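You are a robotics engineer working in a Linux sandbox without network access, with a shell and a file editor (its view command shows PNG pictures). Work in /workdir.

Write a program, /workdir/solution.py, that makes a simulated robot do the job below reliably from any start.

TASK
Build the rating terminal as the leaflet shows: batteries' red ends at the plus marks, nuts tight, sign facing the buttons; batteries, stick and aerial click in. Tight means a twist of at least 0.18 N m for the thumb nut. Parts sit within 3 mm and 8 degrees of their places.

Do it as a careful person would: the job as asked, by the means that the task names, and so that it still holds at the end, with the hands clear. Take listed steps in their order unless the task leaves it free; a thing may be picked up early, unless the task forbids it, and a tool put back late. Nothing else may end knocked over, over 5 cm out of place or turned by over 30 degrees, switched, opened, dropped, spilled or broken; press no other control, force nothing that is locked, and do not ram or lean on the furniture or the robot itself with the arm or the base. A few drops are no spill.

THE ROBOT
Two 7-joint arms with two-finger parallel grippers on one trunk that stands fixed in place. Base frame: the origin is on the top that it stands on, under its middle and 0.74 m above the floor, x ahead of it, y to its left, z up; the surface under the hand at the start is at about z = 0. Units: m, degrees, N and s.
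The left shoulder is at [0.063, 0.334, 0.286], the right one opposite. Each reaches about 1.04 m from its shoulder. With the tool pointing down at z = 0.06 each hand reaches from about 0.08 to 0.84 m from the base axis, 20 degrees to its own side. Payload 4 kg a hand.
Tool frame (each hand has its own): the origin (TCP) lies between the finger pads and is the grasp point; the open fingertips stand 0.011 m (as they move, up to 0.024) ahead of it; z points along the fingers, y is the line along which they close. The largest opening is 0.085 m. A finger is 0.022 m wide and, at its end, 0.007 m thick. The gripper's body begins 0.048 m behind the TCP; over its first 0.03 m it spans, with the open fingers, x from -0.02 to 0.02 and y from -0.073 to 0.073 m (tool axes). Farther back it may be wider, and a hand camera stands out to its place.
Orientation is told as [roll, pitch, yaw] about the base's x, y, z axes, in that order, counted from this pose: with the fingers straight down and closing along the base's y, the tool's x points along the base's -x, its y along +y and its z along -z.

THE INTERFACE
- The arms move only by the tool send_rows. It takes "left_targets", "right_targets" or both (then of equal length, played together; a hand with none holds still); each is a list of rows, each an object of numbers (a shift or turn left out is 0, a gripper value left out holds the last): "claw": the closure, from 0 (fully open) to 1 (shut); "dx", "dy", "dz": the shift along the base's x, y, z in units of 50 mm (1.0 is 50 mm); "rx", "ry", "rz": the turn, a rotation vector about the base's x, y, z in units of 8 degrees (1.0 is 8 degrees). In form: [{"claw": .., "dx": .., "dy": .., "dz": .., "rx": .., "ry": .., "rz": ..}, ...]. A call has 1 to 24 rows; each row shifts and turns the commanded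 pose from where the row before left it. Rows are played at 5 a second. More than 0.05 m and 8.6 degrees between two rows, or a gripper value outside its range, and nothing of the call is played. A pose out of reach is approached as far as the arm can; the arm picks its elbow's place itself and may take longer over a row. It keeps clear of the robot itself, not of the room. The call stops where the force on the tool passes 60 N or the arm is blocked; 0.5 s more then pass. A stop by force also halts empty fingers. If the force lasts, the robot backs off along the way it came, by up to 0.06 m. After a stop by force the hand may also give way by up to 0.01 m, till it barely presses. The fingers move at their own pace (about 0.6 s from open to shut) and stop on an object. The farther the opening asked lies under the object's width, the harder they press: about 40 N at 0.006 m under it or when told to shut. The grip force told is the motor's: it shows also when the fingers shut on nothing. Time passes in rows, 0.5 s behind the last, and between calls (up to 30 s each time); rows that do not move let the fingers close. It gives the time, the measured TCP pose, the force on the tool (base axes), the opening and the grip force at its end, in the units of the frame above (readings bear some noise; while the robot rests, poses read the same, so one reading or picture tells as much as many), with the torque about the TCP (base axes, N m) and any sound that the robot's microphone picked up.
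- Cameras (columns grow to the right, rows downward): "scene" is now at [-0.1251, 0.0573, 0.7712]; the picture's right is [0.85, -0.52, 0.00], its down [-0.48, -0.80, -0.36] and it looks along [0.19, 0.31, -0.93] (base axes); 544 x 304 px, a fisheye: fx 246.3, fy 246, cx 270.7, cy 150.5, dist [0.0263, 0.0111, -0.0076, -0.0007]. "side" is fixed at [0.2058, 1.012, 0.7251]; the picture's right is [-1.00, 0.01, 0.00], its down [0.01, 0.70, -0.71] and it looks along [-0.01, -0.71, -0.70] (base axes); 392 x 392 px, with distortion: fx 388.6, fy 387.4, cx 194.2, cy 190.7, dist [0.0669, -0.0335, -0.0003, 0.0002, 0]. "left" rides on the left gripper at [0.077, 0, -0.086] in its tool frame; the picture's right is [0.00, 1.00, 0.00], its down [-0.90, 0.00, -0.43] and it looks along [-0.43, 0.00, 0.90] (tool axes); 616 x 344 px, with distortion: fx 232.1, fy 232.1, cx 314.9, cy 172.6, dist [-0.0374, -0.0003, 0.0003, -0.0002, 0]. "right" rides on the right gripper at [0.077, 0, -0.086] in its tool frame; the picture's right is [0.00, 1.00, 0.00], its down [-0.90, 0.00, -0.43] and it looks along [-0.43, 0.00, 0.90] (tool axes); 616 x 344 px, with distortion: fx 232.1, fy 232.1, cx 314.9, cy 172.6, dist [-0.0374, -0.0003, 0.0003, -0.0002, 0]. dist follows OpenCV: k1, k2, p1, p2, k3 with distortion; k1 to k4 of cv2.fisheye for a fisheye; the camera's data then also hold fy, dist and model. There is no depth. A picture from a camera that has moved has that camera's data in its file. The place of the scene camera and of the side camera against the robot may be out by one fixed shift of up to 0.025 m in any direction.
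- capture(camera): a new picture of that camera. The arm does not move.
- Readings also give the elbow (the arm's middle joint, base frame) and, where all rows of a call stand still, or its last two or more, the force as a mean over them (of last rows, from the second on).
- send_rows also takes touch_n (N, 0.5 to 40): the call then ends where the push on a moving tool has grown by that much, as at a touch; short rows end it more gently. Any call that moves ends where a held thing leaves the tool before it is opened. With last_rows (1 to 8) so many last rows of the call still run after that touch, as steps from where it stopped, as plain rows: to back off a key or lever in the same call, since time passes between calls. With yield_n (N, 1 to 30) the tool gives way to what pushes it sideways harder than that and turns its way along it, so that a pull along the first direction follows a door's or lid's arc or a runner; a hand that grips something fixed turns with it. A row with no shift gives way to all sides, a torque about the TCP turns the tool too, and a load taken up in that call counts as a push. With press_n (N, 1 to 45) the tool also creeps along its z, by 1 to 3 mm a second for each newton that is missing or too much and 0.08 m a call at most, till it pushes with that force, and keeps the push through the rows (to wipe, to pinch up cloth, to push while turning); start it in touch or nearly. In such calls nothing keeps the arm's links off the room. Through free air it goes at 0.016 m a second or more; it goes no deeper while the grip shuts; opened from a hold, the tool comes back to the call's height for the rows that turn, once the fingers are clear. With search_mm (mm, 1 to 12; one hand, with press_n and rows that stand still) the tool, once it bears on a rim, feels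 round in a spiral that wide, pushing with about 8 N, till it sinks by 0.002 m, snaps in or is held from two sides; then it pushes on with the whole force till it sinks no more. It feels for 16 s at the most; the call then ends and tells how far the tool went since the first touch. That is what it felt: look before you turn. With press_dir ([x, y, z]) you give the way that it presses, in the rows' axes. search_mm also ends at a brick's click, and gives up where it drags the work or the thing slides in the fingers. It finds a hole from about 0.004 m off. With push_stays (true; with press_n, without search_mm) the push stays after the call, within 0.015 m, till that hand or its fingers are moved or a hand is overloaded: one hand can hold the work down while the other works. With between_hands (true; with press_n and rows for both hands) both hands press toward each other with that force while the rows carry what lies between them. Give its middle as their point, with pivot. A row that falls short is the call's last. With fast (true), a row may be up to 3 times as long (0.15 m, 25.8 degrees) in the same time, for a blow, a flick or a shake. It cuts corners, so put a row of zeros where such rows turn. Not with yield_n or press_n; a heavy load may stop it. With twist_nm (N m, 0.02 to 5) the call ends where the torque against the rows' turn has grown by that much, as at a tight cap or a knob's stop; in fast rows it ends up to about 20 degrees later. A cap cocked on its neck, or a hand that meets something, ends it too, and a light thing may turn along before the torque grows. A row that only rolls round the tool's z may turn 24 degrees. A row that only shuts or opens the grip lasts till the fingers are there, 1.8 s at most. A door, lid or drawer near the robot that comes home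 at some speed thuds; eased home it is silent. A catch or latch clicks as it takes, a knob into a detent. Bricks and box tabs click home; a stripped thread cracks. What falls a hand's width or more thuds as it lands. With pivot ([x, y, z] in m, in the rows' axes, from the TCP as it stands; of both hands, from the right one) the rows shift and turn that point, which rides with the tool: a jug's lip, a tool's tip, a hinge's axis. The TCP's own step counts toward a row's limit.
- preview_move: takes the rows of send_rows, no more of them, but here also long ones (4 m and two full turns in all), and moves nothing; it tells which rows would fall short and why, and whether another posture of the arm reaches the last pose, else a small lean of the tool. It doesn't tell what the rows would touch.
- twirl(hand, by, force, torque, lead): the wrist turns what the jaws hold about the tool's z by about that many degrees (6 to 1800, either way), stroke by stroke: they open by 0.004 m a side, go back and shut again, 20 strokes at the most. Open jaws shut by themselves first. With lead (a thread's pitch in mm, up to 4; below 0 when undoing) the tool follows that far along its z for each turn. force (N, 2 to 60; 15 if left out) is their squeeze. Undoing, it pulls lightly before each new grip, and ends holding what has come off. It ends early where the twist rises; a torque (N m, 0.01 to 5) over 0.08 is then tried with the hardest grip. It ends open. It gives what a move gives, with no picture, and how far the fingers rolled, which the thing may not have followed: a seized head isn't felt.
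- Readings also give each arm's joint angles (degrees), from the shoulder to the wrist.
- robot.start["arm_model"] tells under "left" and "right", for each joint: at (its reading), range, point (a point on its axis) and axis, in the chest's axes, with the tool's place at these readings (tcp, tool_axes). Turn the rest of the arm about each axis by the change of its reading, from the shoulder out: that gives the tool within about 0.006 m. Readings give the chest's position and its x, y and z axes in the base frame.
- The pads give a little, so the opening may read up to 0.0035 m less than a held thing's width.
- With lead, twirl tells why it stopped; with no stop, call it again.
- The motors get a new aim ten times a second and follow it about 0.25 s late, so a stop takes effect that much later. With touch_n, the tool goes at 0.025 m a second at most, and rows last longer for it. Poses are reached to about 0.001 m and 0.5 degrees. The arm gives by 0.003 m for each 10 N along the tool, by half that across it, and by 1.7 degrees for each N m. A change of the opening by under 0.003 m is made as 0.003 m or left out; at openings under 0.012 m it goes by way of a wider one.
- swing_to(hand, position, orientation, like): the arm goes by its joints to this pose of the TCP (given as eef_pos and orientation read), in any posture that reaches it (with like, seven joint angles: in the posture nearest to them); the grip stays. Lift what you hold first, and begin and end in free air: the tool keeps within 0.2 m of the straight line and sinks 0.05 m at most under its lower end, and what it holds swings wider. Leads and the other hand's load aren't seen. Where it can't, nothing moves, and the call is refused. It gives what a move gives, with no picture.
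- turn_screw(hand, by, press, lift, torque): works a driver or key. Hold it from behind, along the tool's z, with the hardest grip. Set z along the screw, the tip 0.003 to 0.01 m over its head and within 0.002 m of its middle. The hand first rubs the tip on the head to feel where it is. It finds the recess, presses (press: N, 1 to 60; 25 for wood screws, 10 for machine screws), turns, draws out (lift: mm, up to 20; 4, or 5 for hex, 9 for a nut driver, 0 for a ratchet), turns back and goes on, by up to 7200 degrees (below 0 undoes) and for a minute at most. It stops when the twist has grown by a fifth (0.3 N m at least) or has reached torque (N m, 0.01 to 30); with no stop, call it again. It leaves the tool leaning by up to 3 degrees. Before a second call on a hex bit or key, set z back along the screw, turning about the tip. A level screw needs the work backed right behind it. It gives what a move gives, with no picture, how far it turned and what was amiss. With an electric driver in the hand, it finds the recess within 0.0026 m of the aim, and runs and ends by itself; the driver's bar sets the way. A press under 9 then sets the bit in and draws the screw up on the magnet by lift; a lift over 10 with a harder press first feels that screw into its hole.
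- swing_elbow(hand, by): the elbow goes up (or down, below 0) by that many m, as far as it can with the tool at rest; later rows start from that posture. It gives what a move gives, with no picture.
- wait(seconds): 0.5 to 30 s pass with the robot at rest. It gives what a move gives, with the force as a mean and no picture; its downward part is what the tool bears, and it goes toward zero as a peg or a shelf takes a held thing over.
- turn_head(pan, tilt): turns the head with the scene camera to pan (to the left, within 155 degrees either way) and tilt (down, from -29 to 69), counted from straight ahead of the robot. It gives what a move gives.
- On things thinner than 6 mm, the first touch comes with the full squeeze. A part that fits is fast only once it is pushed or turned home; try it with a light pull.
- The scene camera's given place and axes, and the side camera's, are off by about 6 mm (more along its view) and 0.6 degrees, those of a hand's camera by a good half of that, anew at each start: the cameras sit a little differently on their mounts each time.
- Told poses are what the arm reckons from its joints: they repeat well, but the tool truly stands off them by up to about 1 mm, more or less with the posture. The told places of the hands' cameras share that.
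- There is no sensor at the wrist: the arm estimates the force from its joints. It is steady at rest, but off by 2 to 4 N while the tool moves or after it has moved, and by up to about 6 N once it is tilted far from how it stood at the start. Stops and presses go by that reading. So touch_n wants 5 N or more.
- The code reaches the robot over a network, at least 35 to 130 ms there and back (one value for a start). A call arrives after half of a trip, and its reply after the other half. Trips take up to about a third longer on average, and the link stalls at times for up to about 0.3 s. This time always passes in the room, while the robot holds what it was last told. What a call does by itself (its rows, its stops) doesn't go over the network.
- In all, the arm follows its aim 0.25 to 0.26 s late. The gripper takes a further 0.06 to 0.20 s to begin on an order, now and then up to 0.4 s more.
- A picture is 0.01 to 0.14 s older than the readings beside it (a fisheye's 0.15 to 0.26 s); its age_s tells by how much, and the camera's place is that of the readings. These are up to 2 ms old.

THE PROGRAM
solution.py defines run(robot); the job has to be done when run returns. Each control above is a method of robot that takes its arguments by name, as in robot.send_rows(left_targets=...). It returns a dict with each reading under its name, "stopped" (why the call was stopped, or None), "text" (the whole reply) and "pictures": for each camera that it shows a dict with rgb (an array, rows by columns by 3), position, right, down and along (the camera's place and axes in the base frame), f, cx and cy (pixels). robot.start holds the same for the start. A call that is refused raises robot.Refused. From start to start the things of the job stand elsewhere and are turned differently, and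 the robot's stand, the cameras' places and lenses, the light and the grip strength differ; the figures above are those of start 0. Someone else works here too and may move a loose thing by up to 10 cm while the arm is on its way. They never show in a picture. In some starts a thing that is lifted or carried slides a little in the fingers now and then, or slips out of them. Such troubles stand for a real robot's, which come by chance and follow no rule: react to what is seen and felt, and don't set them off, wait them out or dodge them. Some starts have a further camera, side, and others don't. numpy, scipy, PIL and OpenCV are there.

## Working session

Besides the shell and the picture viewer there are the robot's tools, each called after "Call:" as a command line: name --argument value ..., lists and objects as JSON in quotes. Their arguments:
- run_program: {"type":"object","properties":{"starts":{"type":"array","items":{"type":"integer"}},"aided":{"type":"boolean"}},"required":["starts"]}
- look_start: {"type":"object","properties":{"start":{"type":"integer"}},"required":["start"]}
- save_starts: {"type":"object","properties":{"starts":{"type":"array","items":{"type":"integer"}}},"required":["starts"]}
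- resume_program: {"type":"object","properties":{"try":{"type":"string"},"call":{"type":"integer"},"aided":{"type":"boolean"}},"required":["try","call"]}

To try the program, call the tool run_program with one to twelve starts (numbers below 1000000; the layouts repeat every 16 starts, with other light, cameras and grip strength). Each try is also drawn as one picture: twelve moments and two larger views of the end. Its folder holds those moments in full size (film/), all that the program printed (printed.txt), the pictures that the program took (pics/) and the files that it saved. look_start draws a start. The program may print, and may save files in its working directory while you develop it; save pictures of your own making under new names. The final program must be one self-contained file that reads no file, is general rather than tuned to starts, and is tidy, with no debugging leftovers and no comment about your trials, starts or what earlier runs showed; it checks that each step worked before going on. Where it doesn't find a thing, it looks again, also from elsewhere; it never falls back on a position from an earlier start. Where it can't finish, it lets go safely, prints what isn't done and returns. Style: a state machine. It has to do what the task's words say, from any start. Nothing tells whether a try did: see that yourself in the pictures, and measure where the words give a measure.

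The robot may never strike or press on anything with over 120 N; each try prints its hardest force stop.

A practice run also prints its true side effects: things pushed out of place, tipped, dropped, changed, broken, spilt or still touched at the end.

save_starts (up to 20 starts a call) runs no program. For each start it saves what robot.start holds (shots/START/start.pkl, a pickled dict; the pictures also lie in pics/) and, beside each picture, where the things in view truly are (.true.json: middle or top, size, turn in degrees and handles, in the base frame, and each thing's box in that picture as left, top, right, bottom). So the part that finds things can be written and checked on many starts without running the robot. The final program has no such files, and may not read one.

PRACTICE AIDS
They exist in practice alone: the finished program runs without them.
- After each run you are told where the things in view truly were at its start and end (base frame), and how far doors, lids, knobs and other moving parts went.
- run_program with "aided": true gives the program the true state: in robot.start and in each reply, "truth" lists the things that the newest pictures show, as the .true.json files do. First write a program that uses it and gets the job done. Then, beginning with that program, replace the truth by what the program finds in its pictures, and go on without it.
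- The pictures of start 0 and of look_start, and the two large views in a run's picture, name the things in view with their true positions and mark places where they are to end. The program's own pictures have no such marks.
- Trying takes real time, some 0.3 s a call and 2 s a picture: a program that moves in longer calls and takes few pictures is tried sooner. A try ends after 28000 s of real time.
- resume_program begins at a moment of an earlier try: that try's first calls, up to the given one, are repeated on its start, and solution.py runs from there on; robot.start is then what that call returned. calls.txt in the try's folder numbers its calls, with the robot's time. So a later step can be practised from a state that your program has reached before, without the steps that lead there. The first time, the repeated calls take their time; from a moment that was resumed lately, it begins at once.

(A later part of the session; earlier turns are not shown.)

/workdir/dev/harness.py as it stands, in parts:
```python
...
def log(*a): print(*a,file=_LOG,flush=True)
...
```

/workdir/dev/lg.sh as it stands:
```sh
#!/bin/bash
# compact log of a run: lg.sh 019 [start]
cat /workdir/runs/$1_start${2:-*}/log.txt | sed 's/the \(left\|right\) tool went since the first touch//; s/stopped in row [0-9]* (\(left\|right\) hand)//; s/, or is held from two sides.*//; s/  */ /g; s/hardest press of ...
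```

Call:
run_program --starts '[151,152,153,154,155,156,157,158,159,160,161,162]'

```text
start 151: the program ran to its end; ended at 1433 s after 812 calls; force stops 0; side effects: none; picture: runs/063_start151/film.png
truly, at the start (base frame, m): terminal case middle [0.275, 0.289, 0.022], turned 0.0 degrees; switch board middle [0.325, 0.546, 0.02], turned -112.0 degrees; face plate middle [0.208, 0.594, 0.024], turned -112.0 degrees; one-star button middle [0.102, -0.066, 0.015], turned -143.0 degrees; two-star button middle [0.267, 0.084, 0.015], turned 73.0 degrees; three-star button middle [0.091, -0.162, 0.015], turned -67.0 degrees; four-star button middle [0.054, 0.119, 0.015], turned 106.0 degrees; five-star button middle [0.221, -0.054, 0.02], turned -91.0 degrees; counter sign middle [0.386, -0.055, 0.05], turned -91.0 degrees; battery middle [0.236, -0.201, 0.007], turned -6.0 degrees; battery middle [0.455, -0.134, 0.007], turned 93.0 degrees; battery middle [0.481, -0.064, 0.007], turned 105.0 degrees; thumb nut middle [0.33, -0.01, 0.019], turned -91.0 degrees; thumb nut middle [0.356, -0.092, 0.019], turned -15.0 degrees; memory stick middle [0.377, 0.035, 0.025], turned -91.0 degrees; aerial middle [0.376, -0.145, 0.052], turned -91.0 degrees
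truly, at the end (base frame, m): terminal case middle [0.313, 0.248, 0.022], turned -24.0 degrees; switch board middle [0.299, 0.217, 0.018], turned 156.0 degrees; face plate middle [0.313, 0.248, 0.04], turned -25.0 degrees; one-star button middle [0.222, 0.252, 0.032], turned -167.0 degrees; two-star button middle [0.261, 0.235, 0.032], turned -8.0 degrees; three-star button middle [0.299, 0.218, 0.032], turned -61.0 degrees; four-star button middle [0.337, 0.2, 0.032], turned -10.0 degrees; five-star button middle [0.375, 0.182, 0.032], turned -70.0 degrees; counter sign middle [0.332, 0.288, 0.073], turned -25.0 degrees; battery middle [0.267, 0.308, 0.019], turned -24.0 degrees; battery middle [0.328, 0.281, 0.019], turned -24.0 degrees; battery middle [0.389, 0.253, 0.019], turned -24.0 degrees; thumb nut middle [0.431, 0.234, 0.041], turned -82.0 degrees; thumb nut middle [0.225, 0.327, 0.041], turned -73.0 degrees; memory stick middle [0.271, 0.318, 0.06], turned -24.0 degrees; aerial middle [0.393, 0.261, 0.078], turned -56.0 degrees
The terminal is built.
fitted 15 time 1432.5

start 152: the program ran to its end; ended at 1658 s after 922 calls; force stops 0; side effects: none; picture: runs/063_start152/film.png
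truly, at the start (base frame, m): terminal case middle [0.245, 0.167, 0.022], turned -94.0 degrees; switch board middle [0.347, 0.507, 0.02], turned -86.0 degrees; face plate middle [0.173, 0.565, 0.023], turned 121.0 degrees; one-star button middle [0.202, -0.243, 0.015], turned 13.0 degrees; two-star button middle [0.102, -0.009, 0.015], turned 130.0 degrees; three-star button middle [0.354, -0.305, 0.015], turned -130.0 degrees; four-star button middle [0.23, -0.077, 0.02], turned -86.0 degrees; five-star button middle [0.07, -0.111, 0.015], turned -94.0 degrees; counter sign middle [0.398, -0.116, 0.05], turned -86.0 degrees; battery middle [0.245, -0.017, 0.019], turned -172.0 degrees; battery middle [0.124, 0.037, 0.007], turned 24.0 degrees; battery middle [0.466, -0.184, 0.007], turned -101.0 degrees; thumb nut middle [0.338, -0.075, 0.019], turned -86.0 degrees; thumb nut middle [0.37, -0.156, 0.019], turned -164.0 degrees; memory stick middle [0.382, -0.027, 0.025], turned -86.0 degrees; aerial middle [0.394, -0.207, 0.052], turned -86.0 degrees
truly, at the end (base frame, m): terminal case middle [0.246, 0.162, 0.022], turned -95.0 degrees; switch board middle [0.212, 0.165, 0.018], turned -95.0 degrees; face plate middle [0.245, 0.161, 0.04], turned -95.0 degrees; one-star button middle [0.219, 0.249, 0.032], turned -21.0 degrees; two-star button middle [0.215, 0.207, 0.032], turned -175.0 degrees; three-star button middle [0.212, 0.165, 0.032], turned -61.0 degrees; four-star button middle [0.208, 0.123, 0.032], turned -77.0 degrees; five-star button middle [0.204, 0.081, 0.032], turned -69.0 degrees; counter sign middle [0.291, 0.157, 0.074], turned -95.0 degrees; battery middle [0.288, 0.225, 0.019], turned -95.0 degrees; battery middle [0.282, 0.159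, 0.019], turned -95.0 degrees; battery middle [0.276, 0.092, 0.019], turned -95.0 degrees; thumb nut middle [0.271, 0.046, 0.041], turned -100.0 degrees; thumb nut middle [0.292, 0.271, 0.041], turned 127.0 degrees; memory stick middle [0.297, 0.224, 0.06], turned -95.0 degrees; aerial middle [0.285, 0.09, 0.078], turned -46.0 degrees
The terminal is built.
fitted 15 time 1657.8

start 153: the program ran to its end; ended at 1527 s after 847 calls; force stops 1, the hardest at 61 N; side effects: none; picture: runs/063_start153/film.png
truly, at the start (base frame, m): terminal case middle [0.293, 0.235, 0.022], turned 85.0 degrees; switch board middle [0.345, 0.547, 0.02], turned -78.0 degrees; face plate middle [0.163, 0.565, 0.025], turned -169.0 degrees; one-star button middle [0.132, -0.146, 0.016], turned -33.0 degrees; two-star button middle [0.134, 0.033, 0.016], turned 163.0 degrees; three-star button middle [0.386, -0.266, 0.015], turned 64.0 degrees; four-star button middle [0.169, -0.025, 0.02], turned -91.0 degrees; five-star button middle [0.168, -0.075, 0.02], turned -91.0 degrees; counter sign middle [0.333, -0.077, 0.05], turned -91.0 degrees; battery middle [0.198, -0.243, 0.007], turned -153.0 degrees; battery middle [0.257, -0.187, 0.019], turned 174.0 degrees; battery middle [0.169, 0.142, 0.007], turned -20.0 degrees; thumb nut middle [0.277, -0.031, 0.019], turned -91.0 degrees; thumb nut middle [0.276, -0.121, 0.019], turned -91.0 degrees; memory stick middle [0.325, 0.013, 0.025], turned -91.0 degrees; aerial middle [0.322, -0.167, 0.052], turned -91.0 degrees
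truly, at the end (base frame, m): terminal case middle [0.292, 0.224, 0.022], turned 96.0 degrees; switch board middle [0.325, 0.228, 0.018], turned -84.0 degrees; face plate middle [0.292, 0.223, 0.04], turned 96.0 degrees; one-star button middle [0.334, 0.144, 0.032], turned 124.0 degrees; two-star button middle [0.33, 0.186, 0.032], turned -127.0 degrees; three-star button middle [0.325, 0.228, 0.032], turned 130.0 degrees; four-star button middle [0.321, 0.27, 0.032], turned -88.0 degrees; five-star button middle [0.316, 0.311, 0.032], turned -52.0 degrees; counter sign middle [0.244, 0.219, 0.073], turned 96.0 degrees; battery middle [0.249, 0.287, 0.019], turned 96.0 degrees; battery middle [0.264, 0.154, 0.019], turned 96.0 degrees; battery middle [0.256, 0.22, 0.019], turned 96.0 degrees; thumb nut middle [0.269, 0.108, 0.041], turned -85.0 degrees; thumb nut middle [0.244, 0.333, 0.041], turned 71.0 degrees; memory stick middle [0.253, 0.152, 0.06], turned 96.0 degrees; aerial middle [0.239, 0.285, 0.078], turned -55.0 degrees
The terminal is built.
fitted 15 time 1527.2

start 154: the program ran to its end; ended at 1297 s after 733 calls; force stops 0; side effects: none; picture: runs/063_start154/film.png
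truly, at the start (base frame, m): terminal case middle [0.227, 0.257, 0.022], turned 91.0 degrees; switch board middle [0.391, 0.559, 0.02], turned -91.0 degrees; face plate middle [0.201, 0.577, 0.024], turned -4.0 degrees; one-star button middle [0.084, -0.132, 0.015], turned -138.0 degrees; two-star button middle [0.153, 0.065, 0.02], turned -87.0 degrees; three-star button middle [0.096, -0.22, 0.015], turned -17.0 degrees; four-star button middle [0.155, 0.015, 0.02], turned -87.0 degrees; five-star button middle [0.158, -0.035, 0.02], turned -87.0 degrees; counter sign middle [0.323, -0.026, 0.05], turned -87.0 degrees; battery middle [0.274, -0.252, 0.007], turned -175.0 degrees; battery middle [0.07, -0.045, 0.007], turned 81.0 degrees; battery middle [0.271, -0.143, 0.019], turned 45.0 degrees; thumb nut middle [0.261, 0.049, 0.019], turned 58.0 degrees; thumb nut middle [0.259, -0.045, 0.019], turned 63.0 degrees; memory stick middle [0.308, 0.063, 0.025], turned -87.0 degrees; aerial middle [0.318, -0.117, 0.052], turned -87.0 degrees
truly, at the end (base frame, m): terminal case middle [0.275, 0.287, 0.022], turned 67.0 degrees; switch board middle [0.307, 0.274, 0.018], turned -113.0 degrees; face plate middle [0.276, 0.288, 0.04], turned 66.0 degrees; one-star button middle [0.273, 0.197, 0.032], turned -116.0 degrees; two-star button middle [0.29, 0.236, 0.032], turned -111.0 degrees; three-star button middle [0.306, 0.274, 0.032], turned -85.0 degrees; four-star button middle [0.323, 0.313, 0.032], turned -112.0 degrees; five-star button middle [0.34, 0.351, 0.032], turned -95.0 degrees; counter sign middle [0.235, 0.306, 0.073], turned 66.0 degrees; battery middle [0.242, 0.301, 0.019], turned 66.0 degrees; battery middle [0.269, 0.363, 0.019], turned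 67.0 degrees; battery middle [0.216, 0.24, 0.019], turned 66.0 degrees; thumb nut middle [0.287, 0.405, 0.041], turned -142.0 degrees; thumb nut middle [0.197, 0.198, 0.041], turned 30.0 degrees; memory stick middle [0.207, 0.246, 0.06], turned 67.0 degrees; aerial middle [0.261, 0.368, 0.078], turned 175.0 degrees
The terminal is built.
fitted 15 time 1296.9

start 155: the program ran to its end; ended at 1354 s after 772 calls; force stops 0; side effects: none; picture: runs/063_start155/film.png
truly, at the start (base frame, m): terminal case middle [0.269, 0.263, 0.022], turned -96.0 degrees; switch board middle [0.313, 0.621, 0.02], turned -77.0 degrees; face plate middle [0.117, 0.61, 0.024], turned -44.0 degrees; one-star button middle [0.215, -0.075, 0.02], turned -90.0 degrees; two-star button middle [0.09, 0.135, 0.015], turned -52.0 degrees; three-star button middle [0.146, -0.118, 0.015], turned 88.0 degrees; four-star button middle [0.215, 0.025, 0.02], turned -90.0 degrees; five-star button middle [0.074, 0.045, 0.015], turned 83.0 degrees; counter sign middle [0.38, -0.025, 0.05], turned -90.0 degrees; battery middle [0.42, -0.142, 0.013], turned 153.0 degrees; battery middle [0.437, -0.091, 0.007], turned -45.0 degrees; battery middle [0.308, -0.18, 0.007], turned 76.0 degrees; thumb nut middle [0.323, 0.02, 0.019], turned -90.0 degrees; thumb nut middle [0.301, -0.103, 0.019], turned 51.0 degrees; memory stick middle [0.37, 0.065, 0.025], turned -90.0 degrees; aerial middle [0.37, -0.115, 0.052], turned -90.0 degrees
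truly, at the end (base frame, m): terminal case middle [0.269, 0.263, 0.022], turned -96.0 degrees; switch board middle [0.235, 0.266, 0.018], turned -96.0 degrees; face plate middle [0.27, 0.263, 0.04], turned -96.0 degrees; one-star button middle [0.244, 0.35, 0.032], turned 40.0 degrees; two-star button middle [0.24, 0.308, 0.032], turned -73.0 degrees; three-star button middle [0.235, 0.266, 0.032], turned 97.0 degrees; four-star button middle [0.231, 0.225, 0.032], turned -81.0 degrees; five-star button middle [0.226, 0.183, 0.032], turned 92.0 degrees; counter sign middle [0.316, 0.257, 0.074], turned -96.0 degrees; battery middle [0.312, 0.326, 0.019], turned -95.0 degrees; battery middle [0.298, 0.192, 0.019], turned -97.0 degrees; battery middle [0.305, 0.259, 0.019], turned -97.0 degrees; thumb nut middle [0.293, 0.147, 0.041], turned -83.0 degrees; thumb nut middle [0.316, 0.372, 0.041], turned 25.0 degrees; memory stick middle [0.322, 0.325, 0.06], turned -96.0 degrees; aerial middle [0.308, 0.191, 0.078], turned -51.0 degrees
The terminal is built.
fitted 15 time 1353.6

start 156: the program ran to its end; ended at 1308 s after 684 calls; force stops 0; side effects: none; picture: runs/063_start156/film.png
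truly, at the start (base frame, m): terminal case middle [0.255, 0.341, 0.022], turned 180.0 degrees; switch board middle [0.265, 0.623, 0.02], turned -91.0 degrees; face plate middle [0.097, 0.599, 0.024], turned -75.0 degrees; one-star button middle [0.215, 0.025, 0.02], turned -90.0 degrees; two-star button middle [0.205, 0.217, 0.015], turned -27.0 degrees; three-star button middle [0.121, -0.041, 0.015], turned 144.0 degrees; four-star button middle [0.135, 0.187, 0.015], turned -16.0 degrees; five-star button middle [0.035, 0.079, 0.015], turned -98.0 degrees; counter sign middle [0.38, 0.075, 0.05], turned -90.0 degrees; battery middle [0.253, -0.09, 0.007], turned 42.0 degrees; battery middle [0.425, 0.103, 0.007], turned 106.0 degrees; battery middle [0.441, -0.023, 0.007], turned 30.0 degrees; thumb nut middle [0.323, 0.095, 0.019], turned 21.0 degrees; thumb nut middle [0.306, -0.022, 0.019], turned 116.0 degrees; memory stick middle [0.37, 0.165, 0.025], turned -90.0 degrees; aerial middle [0.37, -0.015, 0.052], turned -90.0 degrees
truly, at the end (base frame, m): terminal case middle [0.306, 0.34, 0.022], turned -156.0 degrees; switch board middle [0.291, 0.371, 0.018], turned -156.0 degrees; face plate middle [0.305, 0.34, 0.04], turned -156.0 degrees; one-star button middle [0.368, 0.405, 0.032], turned 9.0 degrees; two-star button middle [0.33, 0.388, 0.032], turned -72.0 degrees; three-star button middle [0.292, 0.371, 0.032], turned -101.0 degrees; four-star button middle [0.253, 0.354, 0.032], turned 83.0 degrees; five-star button middle [0.214, 0.338, 0.032], turned 151.0 degrees; counter sign middle [0.323, 0.3, 0.073], turned -156.0 degrees; battery middle [0.381, 0.335, 0.019], turned -156.0 degrees; battery middle [0.32, 0.308, 0.019], turned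 -156.0 degrees; thumb nut middle [0.217, 0.261, 0.041], turned -75.0 degrees; thumb nut middle [0.423, 0.354, 0.041], turned -79.0 degrees; memory stick middle [0.385, 0.326, 0.06], turned -156.0 degrees; aerial middle [0.263, 0.271, 0.078], turned -66.0 degrees; plate rest middle [0.18, 0.624, 0.007], turned -91.0 degrees
The terminal is built.
fitted 15 time 1307.9

start 157: the program ran to its end; ended at 1551 s after 919 calls; force stops 0; side effects: none; picture: runs/063_start157/film.png
truly, at the start (base frame, m): terminal case middle [0.281, 0.27, 0.022], turned -84.0 degrees; switch board middle [0.321, 0.584, 0.02], turned -98.0 degrees; face plate middle [0.195, 0.601, 0.024], turned -98.0 degrees; one-star button middle [0.233, -0.101, 0.02], turned -90.0 degrees; two-star button middle [0.064, 0.191, 0.015], turned -125.0 degrees; three-star button middle [0.122, -0.09, 0.015], turned -127.0 degrees; four-star button middle [0.234, -0.001, 0.02], turned -90.0 degrees; five-star button middle [0.043, 0.097, 0.015], turned -51.0 degrees; counter sign middle [0.398, -0.052, 0.05], turned -90.0 degrees; battery middle [0.471, 0.058, 0.007], turned 94.0 degrees; battery middle [0.158, -0.191, 0.007], turned -127.0 degrees; battery middle [0.152, 0.077, 0.007], turned -126.0 degrees; thumb nut middle [0.348, 0.086, 0.012], turned 179.0 degrees; thumb nut middle [0.341, -0.097, 0.019], turned -90.0 degrees; memory stick middle [0.389, 0.038, 0.025], turned -90.0 degrees; aerial middle [0.388, -0.142, 0.052], turned -90.0 degrees
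truly, at the end (base frame, m): terminal case middle [0.28, 0.27, 0.022], turned -84.0 degrees; switch board middle [0.247, 0.266, 0.018], turned -84.0 degrees; face plate middle [0.28, 0.27, 0.04], turned -84.0 degrees; one-star button middle [0.238, 0.35, 0.032], turned 36.0 degrees; two-star button middle [0.242, 0.308, 0.032], turned 136.0 degrees; three-star button middle [0.247, 0.266, 0.032], turned -92.0 degrees; four-star button middle [0.251, 0.224, 0.032], turned -85.0 degrees; five-star button middle [0.256, 0.183, 0.032], turned -74.0 degrees; counter sign middle [0.326, 0.275, 0.074], turned -84.0 degrees; battery middle [0.316, 0.273, 0.02], turned -83.0 degrees; battery middle [0.309, 0.34, 0.019], turned -84.0 degrees; battery middle [0.323, 0.207, 0.019], turned -83.0 degrees; thumb nut middle [0.328, 0.161, 0.041], turned -135.0 degrees; thumb nut middle [0.304, 0.386, 0.041], turned -110.0 degrees; memory stick middle [0.319, 0.342, 0.06], turned -85.0 degrees; aerial middle [0.333, 0.208, 0.078], turned -55.0 degrees
The terminal is built.
fitted 15 time 1550.6

start 158: the program ran to its end; ended at 1208 s after 667 calls; force stops 0; side effects: none; picture: runs/063_start158/film.png
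truly, at the start (base frame, m): terminal case middle [0.252, 0.167, 0.022], turned -91.0 degrees; switch board middle [0.362, 0.482, 0.02], turned -85.0 degrees; face plate middle [0.235, 0.471, 0.024], turned -85.0 degrees; one-star button middle [0.21, -0.26, 0.016], turned 8.0 degrees; two-star button middle [0.039, 0.121, 0.015], turned 122.0 degrees; three-star button middle [0.178, -0.323, 0.015], turned -170.0 degrees; four-star button middle [0.215, -0.075, 0.02], turned -90.0 degrees; five-star button middle [0.07, -0.128, 0.015], turned 123.0 degrees; counter sign middle [0.38, -0.125, 0.05], turned -90.0 degrees; battery middle [0.455, -0.133, 0.007], turned -131.0 degrees; battery middle [0.467, -0.08, 0.007], turned 67.0 degrees; battery middle [0.128, -0.093, 0.007], turned 104.0 degrees; thumb nut middle [0.317, -0.065, 0.019], turned 11.0 degrees; thumb nut middle [0.291, -0.214, 0.019], turned 92.0 degrees; memory stick middle [0.37, -0.035, 0.025], turned -90.0 degrees; aerial middle [0.37, -0.215, 0.052], turned -90.0 degrees
truly, at the end (base frame, m): terminal case middle [0.253, 0.167, 0.022], turned -91.0 degrees; switch board middle [0.218, 0.168, 0.018], turned -91.0 degrees; face plate middle [0.253, 0.167, 0.04], turned -91.0 degrees; one-star button middle [0.22, 0.252, 0.032], turned -109.0 degrees; two-star button middle [0.219, 0.21, 0.032], turned 106.0 degrees; three-star button middle [0.219, 0.168, 0.032], turned 55.0 degrees; four-star button middle [0.218, 0.125, 0.032], turned -76.0 degrees; five-star button middle [0.217, 0.084, 0.032], turned 152.0 degrees; counter sign middle [0.3, 0.166, 0.074], turned -91.0 degrees; battery middle [0.289, 0.166, 0.019], turned -91.0 degrees; battery middle [0.288, 0.099, 0.019], turned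 -92.0 degrees; battery middle [0.289, 0.233, 0.019], turned -92.0 degrees; thumb nut middle [0.29, 0.279, 0.041], turned 11.0 degrees; thumb nut middle [0.287, 0.053, 0.041], turned 98.0 degrees; memory stick middle [0.299, 0.234, 0.06], turned -90.0 degrees; aerial middle [0.298, 0.099, 0.078], turned -45.0 degrees
The terminal is built.
fitted 15 time 1207.8

start 159: the program ran to its end; ended at 1207 s after 648 calls; force stops 0; side effects: none; picture: runs/063_start159/film.png
truly, at the start (base frame, m): terminal case middle [0.273, 0.259, 0.022], turned -86.0 degrees; switch board middle [0.383, 0.571, 0.02], turned -95.0 degrees; face plate middle [0.23, 0.583, 0.024], turned 85.0 degrees; one-star button middle [0.094, -0.006, 0.015], turned -46.0 degrees; two-star button middle [0.232, 0.062, 0.02], turned -91.0 degrees; three-star button middle [0.113, -0.105, 0.015], turned -22.0 degrees; four-star button middle [0.053, 0.117, 0.015], turned -28.0 degrees; five-star button middle [0.231, -0.038, 0.02], turned -91.0 degrees; counter sign middle [0.396, -0.039, 0.05], turned -91.0 degrees; battery middle [0.147, 0.14, 0.007], turned -147.0 degrees; battery middle [0.393, 0.233, 0.007], turned -17.0 degrees; battery middle [0.39, 0.175, 0.007], turned -48.0 degrees; thumb nut middle [0.34, 0.006, 0.019], turned -91.0 degrees; thumb nut middle [0.339, -0.084, 0.019], turned -91.0 degrees; memory stick middle [0.387, 0.051, 0.025], turned -91.0 degrees; aerial middle [0.386, -0.129, 0.052], turned -91.0 degrees
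truly, at the end (base frame, m): terminal case middle [0.272, 0.259, 0.022], turned -86.0 degrees; switch board middle [0.238, 0.256, 0.018], turned -86.0 degrees; face plate middle [0.272, 0.259, 0.04], turned -86.0 degrees; one-star button middle [0.232, 0.34, 0.032], turned 138.0 degrees; two-star button middle [0.235, 0.298, 0.032], turned -72.0 degrees; three-star button middle [0.238, 0.256, 0.032], turned -3.0 degrees; four-star button middle [0.241, 0.215, 0.032], turned -40.0 degrees; five-star button middle [0.244, 0.172, 0.032], turned -85.0 degrees; counter sign middle [0.317, 0.262, 0.074], turned -86.0 degrees; battery middle [0.312, 0.194, 0.019], turned -87.0 degrees; battery middle [0.303, 0.328, 0.019], turned -86.0 degrees; battery middle [0.307, 0.261, 0.019], turned -86.0 degrees; thumb nut middle [0.315, 0.149, 0.041], turned -115.0 degrees; thumb nut middle [0.3, 0.374, 0.041], turned -48.0 degrees; memory stick middle [0.313, 0.329, 0.06], turned -86.0 degrees; aerial middle [0.323, 0.195, 0.078], turned -57.0 degrees
The terminal is built.
fitted 15 time 1207.2

start 160: the program ran to its end; ended at 1179 s after 657 calls; force stops 0; side effects: none; picture: runs/063_start160/film.png
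truly, at the start (base frame, m): terminal case middle [0.303, 0.271, 0.022], turned -71.0 degrees; switch board middle [0.373, 0.579, 0.02], turned -92.0 degrees; face plate middle [0.183, 0.601, 0.024], turned -153.0 degrees; one-star button middle [0.114, -0.076, 0.015], turned -27.0 degrees; two-star button middle [0.145, 0.188, 0.015], turned 175.0 degrees; three-star button middle [0.215, -0.125, 0.02], turned -90.0 degrees; four-star button middle [0.087, 0.032, 0.015], turned 72.0 degrees; five-star button middle [0.215, -0.025, 0.02], turned -90.0 degrees; counter sign middle [0.38, -0.025, 0.05], turned -90.0 degrees; battery middle [0.138, 0.246, 0.007], turned -24.0 degrees; battery middle [0.397, 0.06, 0.019], turned 98.0 degrees; battery middle [0.194, -0.188, 0.007], turned -90.0 degrees; thumb nut middle [0.281, 0.02, 0.019], turned -9.0 degrees; thumb nut middle [0.296, -0.053, 0.019], turned -127.0 degrees; memory stick middle [0.37, 0.065, 0.025], turned -90.0 degrees; aerial middle [0.37, -0.115, 0.052], turned -90.0 degrees
truly, at the end (base frame, m): terminal case middle [0.301, 0.27, 0.022], turned -71.0 degrees; switch board middle [0.27, 0.26, 0.018], turned -71.0 degrees; face plate middle [0.301, 0.27, 0.04], turned -71.0 degrees; one-star button middle [0.243, 0.34, 0.032], turned 51.0 degrees; two-star button middle [0.256, 0.3, 0.032], turned 179.0 degrees; three-star button middle [0.27, 0.26, 0.032], turned -12.0 degrees; four-star button middle [0.283, 0.22, 0.032], turned 120.0 degrees; five-star button middle [0.296, 0.18, 0.032], turned -86.0 degrees; counter sign middle [0.345, 0.285, 0.073], turned -71.0 degrees; battery middle [0.314, 0.345, 0.019], turned -71.0 degrees; battery middle [0.357, 0.218, 0.019], turned -71.0 degrees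; battery middle [0.336, 0.282, 0.019], turned -72.0 degrees; thumb nut middle [0.372, 0.175, 0.041], turned 17.0 degrees; thumb nut middle [0.299, 0.389, 0.041], turned -118.0 degrees; memory stick middle [0.324, 0.349, 0.06], turned -70.0 degrees; aerial middle [0.366, 0.221, 0.078], turned -58.0 degrees
The terminal is built.
fitted 15 time 1179.2

start 161: the program ran to its end; ended at 1880 s after 935 calls; force stops 0; side effects: none; picture: runs/063_start161/film.png
truly, at the start (base frame, m): terminal case middle [0.245, 0.266, 0.022], turned -88.0 degrees; switch board middle [0.308, 0.558, 0.02], turned -116.0 degrees; face plate middle [0.203, 0.642, 0.024], turned -112.0 degrees; one-star button middle [0.083, -0.002, 0.015], turned 107.0 degrees; two-star button middle [0.226, 0.083, 0.02], turned -93.0 degrees; three-star button middle [0.101, -0.161, 0.015], turned -85.0 degrees; four-star button middle [0.224, 0.034, 0.02], turned -93.0 degrees; five-star button middle [0.222, -0.016, 0.02], turned -93.0 degrees; counter sign middle [0.386, -0.024, 0.05], turned -93.0 degrees; battery middle [0.122, 0.116, 0.007], turned -52.0 degrees; battery middle [0.455, -0.046, 0.007], turned 30.0 degrees; battery middle [0.345, 0.069, 0.019], turned -97.0 degrees; thumb nut middle [0.296, 0.056, 0.019], turned -142.0 degrees; thumb nut middle [0.232, -0.11, 0.019], turned -101.0 degrees; memory stick middle [0.38, 0.066, 0.025], turned -93.0 degrees; aerial middle [0.372, -0.113, 0.052], turned -93.0 degrees
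truly, at the end (base frame, m): terminal case middle [0.246, 0.261, 0.022], turned -95.0 degrees; switch board middle [0.212, 0.264, 0.018], turned -95.0 degrees; face plate middle [0.246, 0.26, 0.04], turned -95.0 degrees; one-star button middle [0.22, 0.348, 0.032], turned 57.0 degrees; two-star button middle [0.216, 0.306, 0.032], turned -82.0 degrees; three-star button middle [0.212, 0.264, 0.032], turned 136.0 degrees; four-star button middle [0.209, 0.222, 0.032], turned -82.0 degrees; five-star button middle [0.206, 0.181, 0.032], turned -82.0 degrees; counter sign middle [0.292, 0.256, 0.074], turned -95.0 degrees; battery middle [0.276, 0.191, 0.019], turned -96.0 degrees; battery middle [0.282, 0.258, 0.019], turned -96.0 degrees; battery middle [0.288, 0.324, 0.019], turned -96.0 degrees; thumb nut middle [0.272, 0.145, 0.041], turned 157.0 degrees; thumb nut middle [0.292, 0.37, 0.041], turned -127.0 degrees; memory stick middle [0.298, 0.323, 0.06], turned -95.0 degrees; aerial middle [0.286, 0.189, 0.078], turned -53.0 degrees
The terminal is built.
fitted 15 time 1880.3

start 162: the program ran to its end; ended at 1212 s after 661 calls; force stops 0; side effects: none; picture: runs/063_start162/film.png
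truly, at the start (base frame, m): terminal case middle [0.253, 0.193, 0.022], turned 11.0 degrees; switch board middle [0.356, 0.427, 0.02], turned -75.0 degrees; face plate middle [0.227, 0.464, 0.023], turned 107.0 degrees; one-star button middle [0.169, -0.078, 0.015], turned 69.0 degrees; two-star button middle [0.236, -0.061, 0.02], turned -90.0 degrees; three-star button middle [0.196, -0.251, 0.015], turned 166.0 degrees; four-star button middle [0.236, -0.111, 0.02], turned -90.0 degrees; five-star button middle [0.236, -0.161, 0.02], turned -90.0 degrees; counter sign middle [0.401, -0.16, 0.05], turned -90.0 degrees; battery middle [0.128, -0.029, 0.007], turned 24.0 degrees; battery middle [0.117, -0.225, 0.007], turned 34.0 degrees; battery middle [0.353, -0.317, 0.007], turned -18.0 degrees; thumb nut middle [0.344, -0.116, 0.019], turned -90.0 degrees; thumb nut middle [0.305, -0.231, 0.019], turned 25.0 degrees; memory stick middle [0.391, -0.071, 0.025], turned -90.0 degrees; aerial middle [0.391, -0.251, 0.052], turned -90.0 degrees
truly, at the end (base frame, m): terminal case middle [0.252, 0.178, 0.022], turned 23.0 degrees; switch board middle [0.265, 0.147, 0.018], turned -157.0 degrees; face plate middle [0.251, 0.178, 0.04], turned 23.0 degrees; one-star button middle [0.187, 0.114, 0.032], turned 92.0 degrees; two-star button middle [0.226, 0.131, 0.032], turned -99.0 degrees; three-star button middle [0.264, 0.147, 0.032], turned 161.0 degrees; four-star button middle [0.303, 0.162, 0.032], turned -38.0 degrees; five-star button middle [0.342, 0.179, 0.032], turned -54.0 degrees; counter sign middle [0.234, 0.218, 0.073], turned 23.0 degrees; battery middle [0.3, 0.237, 0.019], turned 22.0 degrees; battery middle [0.176, 0.185, 0.019], turned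 23.0 degrees; battery middle [0.238, 0.211, 0.019], turned 24.0 degrees; thumb nut middle [0.134, 0.167, 0.041], turned -81.0 degrees; thumb nut middle [0.342, 0.255, 0.041], turned 127.0 degrees; memory stick middle [0.171, 0.193, 0.06], turned 22.0 degrees; aerial middle [0.295, 0.246, 0.078], turned -36.0 degrees
The terminal is built.
fitted 15 time 1212.2
```

```bash
cd /workdir; cat > dev/sb2.py <<'E'
import sys,glob,re
for d in sorted(glob.glob(f'runs/{sys.argv[1]}_*')):
    part=''; out=[]; stages={}
    for l in open(d+'/log.txt'):
        m=re.match(r'\[(\d+) t=([\d.]+)\] (\w+) ?(.*)',l)
        if m:
            n=m[1]
            if m[3] in('approach','seek'): part=m[4].strip()
            if m[3] in('set_down','draw_out','push_home','examine'): out.append(f'{m[3]}({part})@{n}')
        if 'SETBACK' in l: out.append(f'!{l.split("SETBACK")[1].strip()[:60]}@{n}')
    print(d[5:],'|',' ; '.join(out))
E
python dev/sb2.py 063; cat /tmp/margins.txt | awk 'NF>1'
```

```text
063_start151 | !the battery is not in the hand@102 ; set_down(battery)@157 ; !no grasp takes the teal button further@401 ; examine(teal button)@402 ; set_down(face plate)@506 ; set_down(thumb nut)@592
063_start152 | set_down(thumb nut)@471 ; !the sign is not in its place@669 ; !the left arm fell short@697 ; examine(sign)@705 ; set_down(sign)@747 ; !the right arm has no way there@775 ; examine(sign)@779 ; set_down(sign)@845
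063_start153 | !stopped in row 5 (left hand): the held thing left the tool; @621 ; set_down(memory stick)@682 ; set_down(memory stick)@717
063_start154 | !the battery is not in the hand@169 ; set_down(battery)@215
063_start155 | !stopped in row 13 (right hand): the held thing left the tool@139 ; set_down(battery)@202 ; !stopped in row 7 (left hand): the held thing left the tool; @482
063_start156 | set_down(battery)@171
063_start157 | !the right arm has no way there@275 ; examine(orange button)@284 ; set_down(thumb nut)@541 ; !the right arm has no way there@548 ; examine(thumb nut)@565 ; !it found no way there; nothing moved@581 ; !the right arm has no way there@594 ; examine(thumb nut)@607 ; !the right arm has no way there@613 ; examine(thumb nut)@629 ; set_down(thumb nut)@657 ; set_down(thumb nut)@692
063_start158 | !stopped in row 3 (left hand): the held thing left the tool; @403
063_start159 | 
063_start160 | !the switch board is not in the hand@217
063_start161 | !the thumb nut did not get tight@519 ; !the thumb nut did not get tight@735
063_start162 | 
046_start89 orange@0399:0.58 orange@0428:0.60 orange@0445:0.57
046_start90 battery@0318:0.00 battery@0497:0.47 battery@0563:0.00 battery@0611:0.00 battery@0754:0.00 battery@0814:0.00
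046_start92 orange@0416:0.42
Traceback (most recent call last):
  File "/workdir/dev/margins.py", line 8, in <module>
  File "/workdir/src/25_finding.py", line 288, in at
    hinted = [(pose, self.trust) for pose in evidence.hints if length(carry(pose, self.shape.middle) - spot) < 1.5 * self.shape.reach]
AttributeError: 'Small' object has no attribute 'trust'
```

```bash
cd /workdir; W=175 bash dev/lg.sh 063 161 | grep -v "swing" | awk '/\] approach thumb nut/{p=1} p' | grep -v "fit#" | head -100 | cut -c1-175; grep -n -B6 -A3 "passes\|60 N\|force on the tool pass" runs/063_start153/log.txt | cut -c1-200 | head -30
```

```text
[430 t=528.0] approach thumb nut 
[446 t=549.4] pick [ 233.1 -109.56 17.99] tip1 
 move left seat cost 1.8 tilt 1,0 open 38,38 [ 0.25 14. -13.83 0. ]
 #452 559.6 l 1  z 37.9 F [1.0, -0.4, 0.8] w 0.026 32.3
 #463 571.5 l 5 touch_n: 9 z 79.5 F [0.0, -1.1, 1.2] w 0.026 33.1
 #466 573.6 l 2 touch_n: 9 z 74.0 F [0.3, -1.0, 0.9] w 0.026 32.8
[466 t=573.6] insert short 13.6
 #467 575.5 l 12 touch_n: 6 z 69.3 F [0.1, -1.5, 2.1] w 0.026 33.2 : TOUCH
 #468 576.6 l 3 press_n: 7 z 67.2 F [0.1, -1.4, 1.5] w 0.026 32.6
[468 t=576.6] tighten short 6.8
-0.09 -0.18 #471 twirl 900 z 0.0662 fingers rolled: 890.0 strokes: 6 [-57.3, 39.6, -65.3, 141.6, 64.7, 39.9, 173.3]
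 #472 twirl 900 z 0.0646 fingers rolled: 710.0 strokes: 5 [-55.3, 38.1, -62.8, 142.3, 65.6, 37.8, 162.1]
 #473 twirl 668 z 0.064 fingers rolled: 592.0 strokes: 6 stopped: the twist at the wrist rose to the torque asked for [-23.4, 22.9, -16.1, 142.6, 23.4, 17.2, 31.3]
[487 t=785.7] approach thumb nut 
 cpu 4
[496 t=795.9] pick [296.76 56.55 17.71] tip0 
 move right seat cost 0.0 tilt 0,0 open 38,38 [ 0.54 47.23 7.21 0. ]
 #502 807.8 r 1  z 38.5 F [1.1, 0.7, 1.5] w 0.0255 33.3
 #511 814.4 r 4 touch_n: 9 z 80.1 F [0.7, 0.7, 1.5] w 0.0255 32.8
 #514 816.5 r 2 touch_n: 9 z 73.7 F [0.4, 0.4, 0.8] w 0.0255 33.0
[514 t=816.5] insert short 12.8
 #515 818.3 r 12 touch_n: 6 z 70.5 F [1.4, -0.2, 0.8] w 0.0255 32.6 : TOUCH
 #516 819.5 r 3 press_n: 7 z 70.5 F [0.6, -2.4, 8.0] w 0.0255 32.4
 #517 836.5 r 3 press_n: 10, search_mm: 3.5 z 65.7 F [-0.9, -2.0, 12.7] w 0.0255 32.9 : [-0.0083, -0.0043, -0.0006]
[519 t=838.1] tighten short 4.8
0.02 -0.07 #522 twirl 900 z 0.0682 fingers rolled: 900.0 strokes: 6 [83.2, 46.0, 30.7, 90.3, -29.2, 51.7, -148.3]
 #523 twirl 900 z 0.0687 fingers rolled: 750.0 strokes: 5 [88.0, 47.7, 38.7, 91.0, -35.7, 53.5, -173.8]
 #524 twirl 618 z 0.0722 fingers rolled: 501.0 strokes: 4 stopped: the grip shut on nothing [74.9, 42.9, 15.5, 90.9, -14.9, 46.8, -99.4]
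-0.03 -0.01 0.0 0.0 -0.01 -0.06 -0.06 -0.05 -0.06 0.06 0.06 0.06 0.05 0.06 0.06 0.07 0.07 -0.04 -0.04 -0.03 -0.03 -0.11 -0.11 -0.11 -0.11 -0.19 -0.18 -0.18 -0.19 0.05 0.06 0.0
0.05 -0.1 -0.08 -0.09 -0.09 -0.06 -0.07 -0.06 -0.06 -0.13 -0.12 -0.12 -0.12 0.06 0.07 0.07 0.07 -0.04 -0.05 -0.04 -0.04 0.07 0.06 0.09 0.08 0.08 0.08 0.07 0.07 0.09 0.09 0.09 
0.08 0.02 0.0 -0.01 -0.01 0.01 0.01 0.01 0.01 -0.03 -0.02 -0.01 -0.02 0.01 0.1 0.12 0.1 -0.08 0.03 0.03 0.03 -0.01 0.01 0.0 0.0 0.05 0.05 0.06 0.04 #620 1100.6 r 1  z 73.0 F [
-0.02 -0.02 #623 twirl 216 z 0.073 fingers rolled: 0.0 strokes: 0 stopped: the jaws are shut, and hold nothing [104.5, 70.6, 84.7, 92.1, -71.9, 83.8, -175.6]
-0.03 #625 1105.9 r 1  z 73.0 F [1.4, 1.4, 2.1] w 0.0 25.9 right hand out of reach, approached as far as the arm can: row 1 (row 1: the arm would meet the robots body; short b
-0.02 -0.02 -0.01 #629 1109.1 r 1  z 73.0 F [1.4, 1.4, 2.1] w 0.0 26.4 right hand out of reach, approached as far as the arm can: row 1 (row 1: the arm would meet the robots b
-0.02 -0.02 -0.02 #633 1112.3 r 1  z 73.0 F [1.4, 1.3, 2.0] w 0.0 26.8 right hand out of reach, approached as far as the arm can: row 1 (row 1: the arm would meet the robots b
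-0.01 -0.02 -0.02 #637 1115.6 r 1  z 73.0 F [1.4, 1.3, 1.8] w 0.0 27.0 right hand out of reach, approached as far as the arm can: row 1 (row 1: the arm would meet the robots b
-0.02 -0.03 -0.02 #641 1118.8 r 1  z 73.0 F [1.3, 1.3, 1.9] w 0.0 26.6 right hand out of reach, approached as far as the arm can: row 1 (row 1: the arm would meet the robots b
-0.02 -0.02 -0.02 #645 1122.0 r 1  z 73.0 F [1.3, 1.5, 1.7] w 0.0 26.7 right hand out of reach, approached as far as the arm can: row 1 (row 1: the arm would meet the robots b
-0.03 -0.03 -0.02 #649 1125.2 r 1  z 73.0 F [1.3, 1.4, 2.0] w 0.0 26.5 right hand out of reach, approached as far as the arm can: row 1 (row 1: the arm would meet the robots b
-0.03 -0.02 -0.02 #653 1128.5 r 1  z 73.0 F [1.3, 1.3, 2.2] w 0.0 26.3 right hand out of reach, approached as far as the arm can: row 1 (row 1: the arm would meet the robots b
-0.02 -0.01 #656 twirl 216 z 0.073 fingers rolled: 0.0 strokes: 0 stopped: the jaws are shut, and hold nothing [104.5, 70.6, 84.7, 92.1, -71.9, 83.8, -175.6]
-0.03 #658 1133.8 r 1  z 73.0 F [1.4, 1.3, 1.9] w 0.0 26.5 right hand out of reach, approached as far as the arm can: row 1 (row 1: the arm would meet the robots body; short b
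-0.03 -0.02 -0.02 #662 1137.0 r 1  z 73.0 F [1.2, 1.2, 1.8] w 0.0 26.0 right hand out of reach, approached as far as the arm can: row 1 (row 1: the arm would meet the robots b
-0.02 -0.03 -0.03 #666 1140.3 r 1  z 73.0 F [1.4, 1.5, 1.9] w 0.0 26.7 right hand out of reach, approached as far as the arm can: row 1 (row 1: the arm would meet the robots b
-0.03 -0.02 -0.03 #670 1143.6 r 1  z 73.0 F [1.4, 1.3, 1.8] w 0.0 26.7 right hand out of reach, approached as far as the arm can: row 1 (row 1: the arm would meet the robots b
-0.03 -0.03 -0.02 #674 1146.8 r 1  z 73.0 F [1.2, 1.2, 1.9] w 0.0 26.9 right hand out of reach, approached as far as the arm can: row 1 (row 1: the arm would meet the robots b
-0.03 -0.02 -0.04 #678 1150.0 r 1  z 73.0 F [1.3, 1.4, 1.7] w 0.0 26.7 right hand out of reach, approached as far as the arm can: row 1 (row 1: the arm would meet the robots b
-0.03 -0.03 -0.03 #682 1153.2 r 1  z 73.0 F [1.4, 1.2, 1.9] w 0.0 27.0 right hand out of reach, approached as far as the arm can: row 1 (row 1: the arm would meet the robots b
-0.03 -0.04 -0.03 #686 1156.5 r 1  z 73.0 F [1.3, 1.5, 1.8] w 0.0 27.0 right hand out of reach, approached as far as the arm can: row 1 (row 1: the arm would meet the robots b
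-0.03 -0.04 !! SETBACK the thumb nut did not get tight
[688 t=1158.1] recover 
 #689 1159.1 r 4  z 79.9 F [1.1, 1.7, 0.6] w 0.0 26.2 right hand out of reach, approached as far as the arm can: row 2 (row 2: the arm would meet the robots body; short by 0.0
[689 t=1159.1] approach thumb nut 
 noway right 13 ways [0.27 0.14 0.11] -21 -> [0.19 0.15 0.16] 268 [ 0.53 51.29 93.15 0.4 0.53 58.21 13.52 0.41] [ 105. 71. 86. 92. -72. 85. -176.]
 #691 1161.7 r 6  z 79.8 F [0.0, 2.2, 0.4] w 0.04 0.0 right hand out of reach, approached as far as the arm can: row 1 (row 1: the arm would meet the robots body; short by 0.0
 cpu 5
[701 t=1180.1] pick [274.57 145.8 39.96] tip0 
 move right seat cost 0.2 tilt 0,0 open 38,38 [ 0.53 46.21 -10.59 0. ]
 #709 twirl -900 z 0.0612 fingers rolled: -680.0 strokes: 5 [36.1, 58.2, -55.1, 87.7, 51.0, 62.0, 167.0]
 #710 twirl -900 z 0.0628 fingers rolled: -710.0 strokes: 5 [36.2, 58.3, -55.8, 87.7, 51.7, 62.9, 157.0]
 #711 twirl -900 z 0.064 fingers rolled: -720.0 strokes: 5 [37.1, 58.3, -55.8, 87.4, 52.5, 63.9, 156.0]
 #712 twirl -900 z 0.0696 fingers rolled: -190.0 strokes: 2 stopped: it has come off its thread and is still held [36.3, 58.9, -58.0, 86.9, 53.6, 65.8, 165.5]
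 #713 1419.5 r 1  z 69.4 F [1.2, -1.8, 2.3] w 0.024 32.6
 noway right 13 ways [0.27 0.15 0.13] 91 -> [0.28 0.15 0.09] 190 [ 0.55 57.38 -155.48 0.83 0.54 52.33 -54.14 1.21] [ 35. 54. -62. 83. 49. 73. 169.]
 #729 1445.0 r 4 touch_n: 9 z 80.5 F [1.6, -0.4, 0.4] w 0.024 32.8
 #732 1447.1 r 2 touch_n: 9 z 74.2 F [0.5, -0.3, 2.3] w 0.024 33.3
[732 t=1447.1] insert short 12.8
 #733 1449.3 r 12 touch_n: 6 z 68.2 F [1.3, 0.5, 3.7] w 0.024 32.7 : TOUCH
 #734 1450.5 r 3 press_n: 7 z 68.2 F [1.1, -0.4, 6.9] w 0.024 32.6
[735 t=1451.3] tighten short 6.8
-0.04 0.0 #738 twirl 900 z 0.0697 fingers rolled: 0.0 strokes: 0 stopped: the jaws are shut, and hold nothing [62.6, 43.4, -4.8, 89.5, 4.7, 47.0, -58.8]
 !! SETBACK the thumb nut did not get tight
[738 t=1455.6] recover 
[739 t=1457.8] approach thumb nut 
 cpu 14
[774 t=1502.3] pick [321.67 135.52 7.11] tip1 
 move left seat cost 2.4 tilt 1,0 open 38,38 [ 0.29 19.12 -9.11 0. ]
 #780 1513.8 l 1  z 26.6 F [-1.3, 1.0, 0.6] w 0.026 32.4
 #789 1522.0 l 4 touch_n: 9 z 79.3 F [0.4, 1.3, 1.4] w 0.026 32.5
 #792 1524.1 l 2 touch_n: 9 z 73.7 F [0.2, 1.3, 1.0] w 0.026 32.8
[792 t=1524.1] insert short 12.9
 #793 1525.7 l 12 touch_n: 6 z 70.7 F [0.0, 0.5, 1.4] w 0.026 32.6 : TOUCH
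 #794 1526.9 l 3 press_n: 7 z 70.7 F [-0.6, 1.1, 6.8] w 0.026 32.7
 #795 1533.7 l 3 press_n: 10, search_mm: 3.5 z 66.4 F [-0.8, 0.3, 2.2] w 0.026 33.0 : [0.0006, 0.0018, -0.0041] : it sank and bears again
[795 t=1533.7] tighten short 5.6
-0.11 -0.08 #798 twirl 900 z 0.0664 fingers rolled: 900.0 strokes: 6 [8.7, 31.5, -41.9, 133.6, 43.3, 29.7, 54.9]
 #799 twirl 900 z 0.0647 fingers rolled: 850.0 strokes: 6 [-4.8, 47.1, -69.4, 134.0, 65.7, 49.5, 158.7]
 #800 twirl 518 z 0.0647 fingers rolled: 437.0 strokes: 5 stopped: the twist at the wrist rose to the torque asked for [17.9, 28.2, -30.5, 134.6, 35.6, 25.1, 34.0]
[822 t=1740.5] approach memory stick 
[829 t=1747.9] pick [381.16 67.04 24.47] tip1 
 move left seat cost 0.6 tilt 1,0 open 21,21 [ 0.26 20.77 -93.24 0. ]
 #835 1755.0 l 1  z 48.8 F [-0.4, -0.7, 1.8] w 0.0088 33.3
 #844 1762.7 l 4 touch_n: 9 z 100.5 F [0.4, 1.0, 0.1] w 0.0088 32.8
 #847 1764.7 l 2 touch_n: 9 z 94.3 F [0.8, 1.6, 1.4] w 0.0088 33.0
[847 t=1764.7] insert short 10.1
 #848 1766.2 l 10 touch_n: 6 z 91.7 F [0.4, 1.7, 0.9] w 0.0088 32.7 : TOUCH
 #849 1767.4 l 3 press_n: 7 z 91.7 F [-0.4, 1.3, 7.0] w 0.0088 32.8
 #850 1774.8 l 3 press_n: 10, search_mm: 3.5 z 88.5 F [0.4, 1.7, 1.4] w 0.0088 32.4 : [-0.0004, -0.0018, -0.003] : it sank and bears again
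 #851 1776.4 l 5 press_n: 25 z 83.6 F [-2.5, 1.9, 23.4] w 0.0088 32.8 heard: snap
[852 t=1777.2] release short -0.6
106-[203 t=308.6] insert   short 10.2
107-   #204 310.9 r 10 {'touch_n': 6} z 46.1 F [-1.3, 0.7, -0.8] w 0.014 44.6 stopped in row 8 (right hand): TOUCH
108-   #205 312.1 r 3 {'press_n': 7} z 44.8 F [-2.4, -2.5, 5.8] w 0.014 45.5
109-   #206 313.7 r 5 {'press_n': 25} z 39.9 F [-5.2, -14.4, 24.2] w 0.014 45.1
110-   #207 315.4 r 5 {'press_n': 36} z 39.7 F [-7.3, -21.0, 36.0] w 0.014 45.2
111-   #208 317.0 r 5 {'press_n': 45} z 39.6 F [-8.6, -25.9, 44.7] w 0.014 44.8
112:   #212 320.5 r 1 {} z 39.9 F [-2.1, -2.7, 0.5] w 0.014 45.3 stopped in row 1 (right hand): the force on the tool passed its limit at 61 N (the readings are from after the stop); the commanded pos
113-[215 t=323.1] release   short 4.1
114-[217 t=325.8] approach battery  
115-     fit#224 guide q=0.87 d [-0.2 -0.2 -0. ] [-0.1 -0.   0.1]
```

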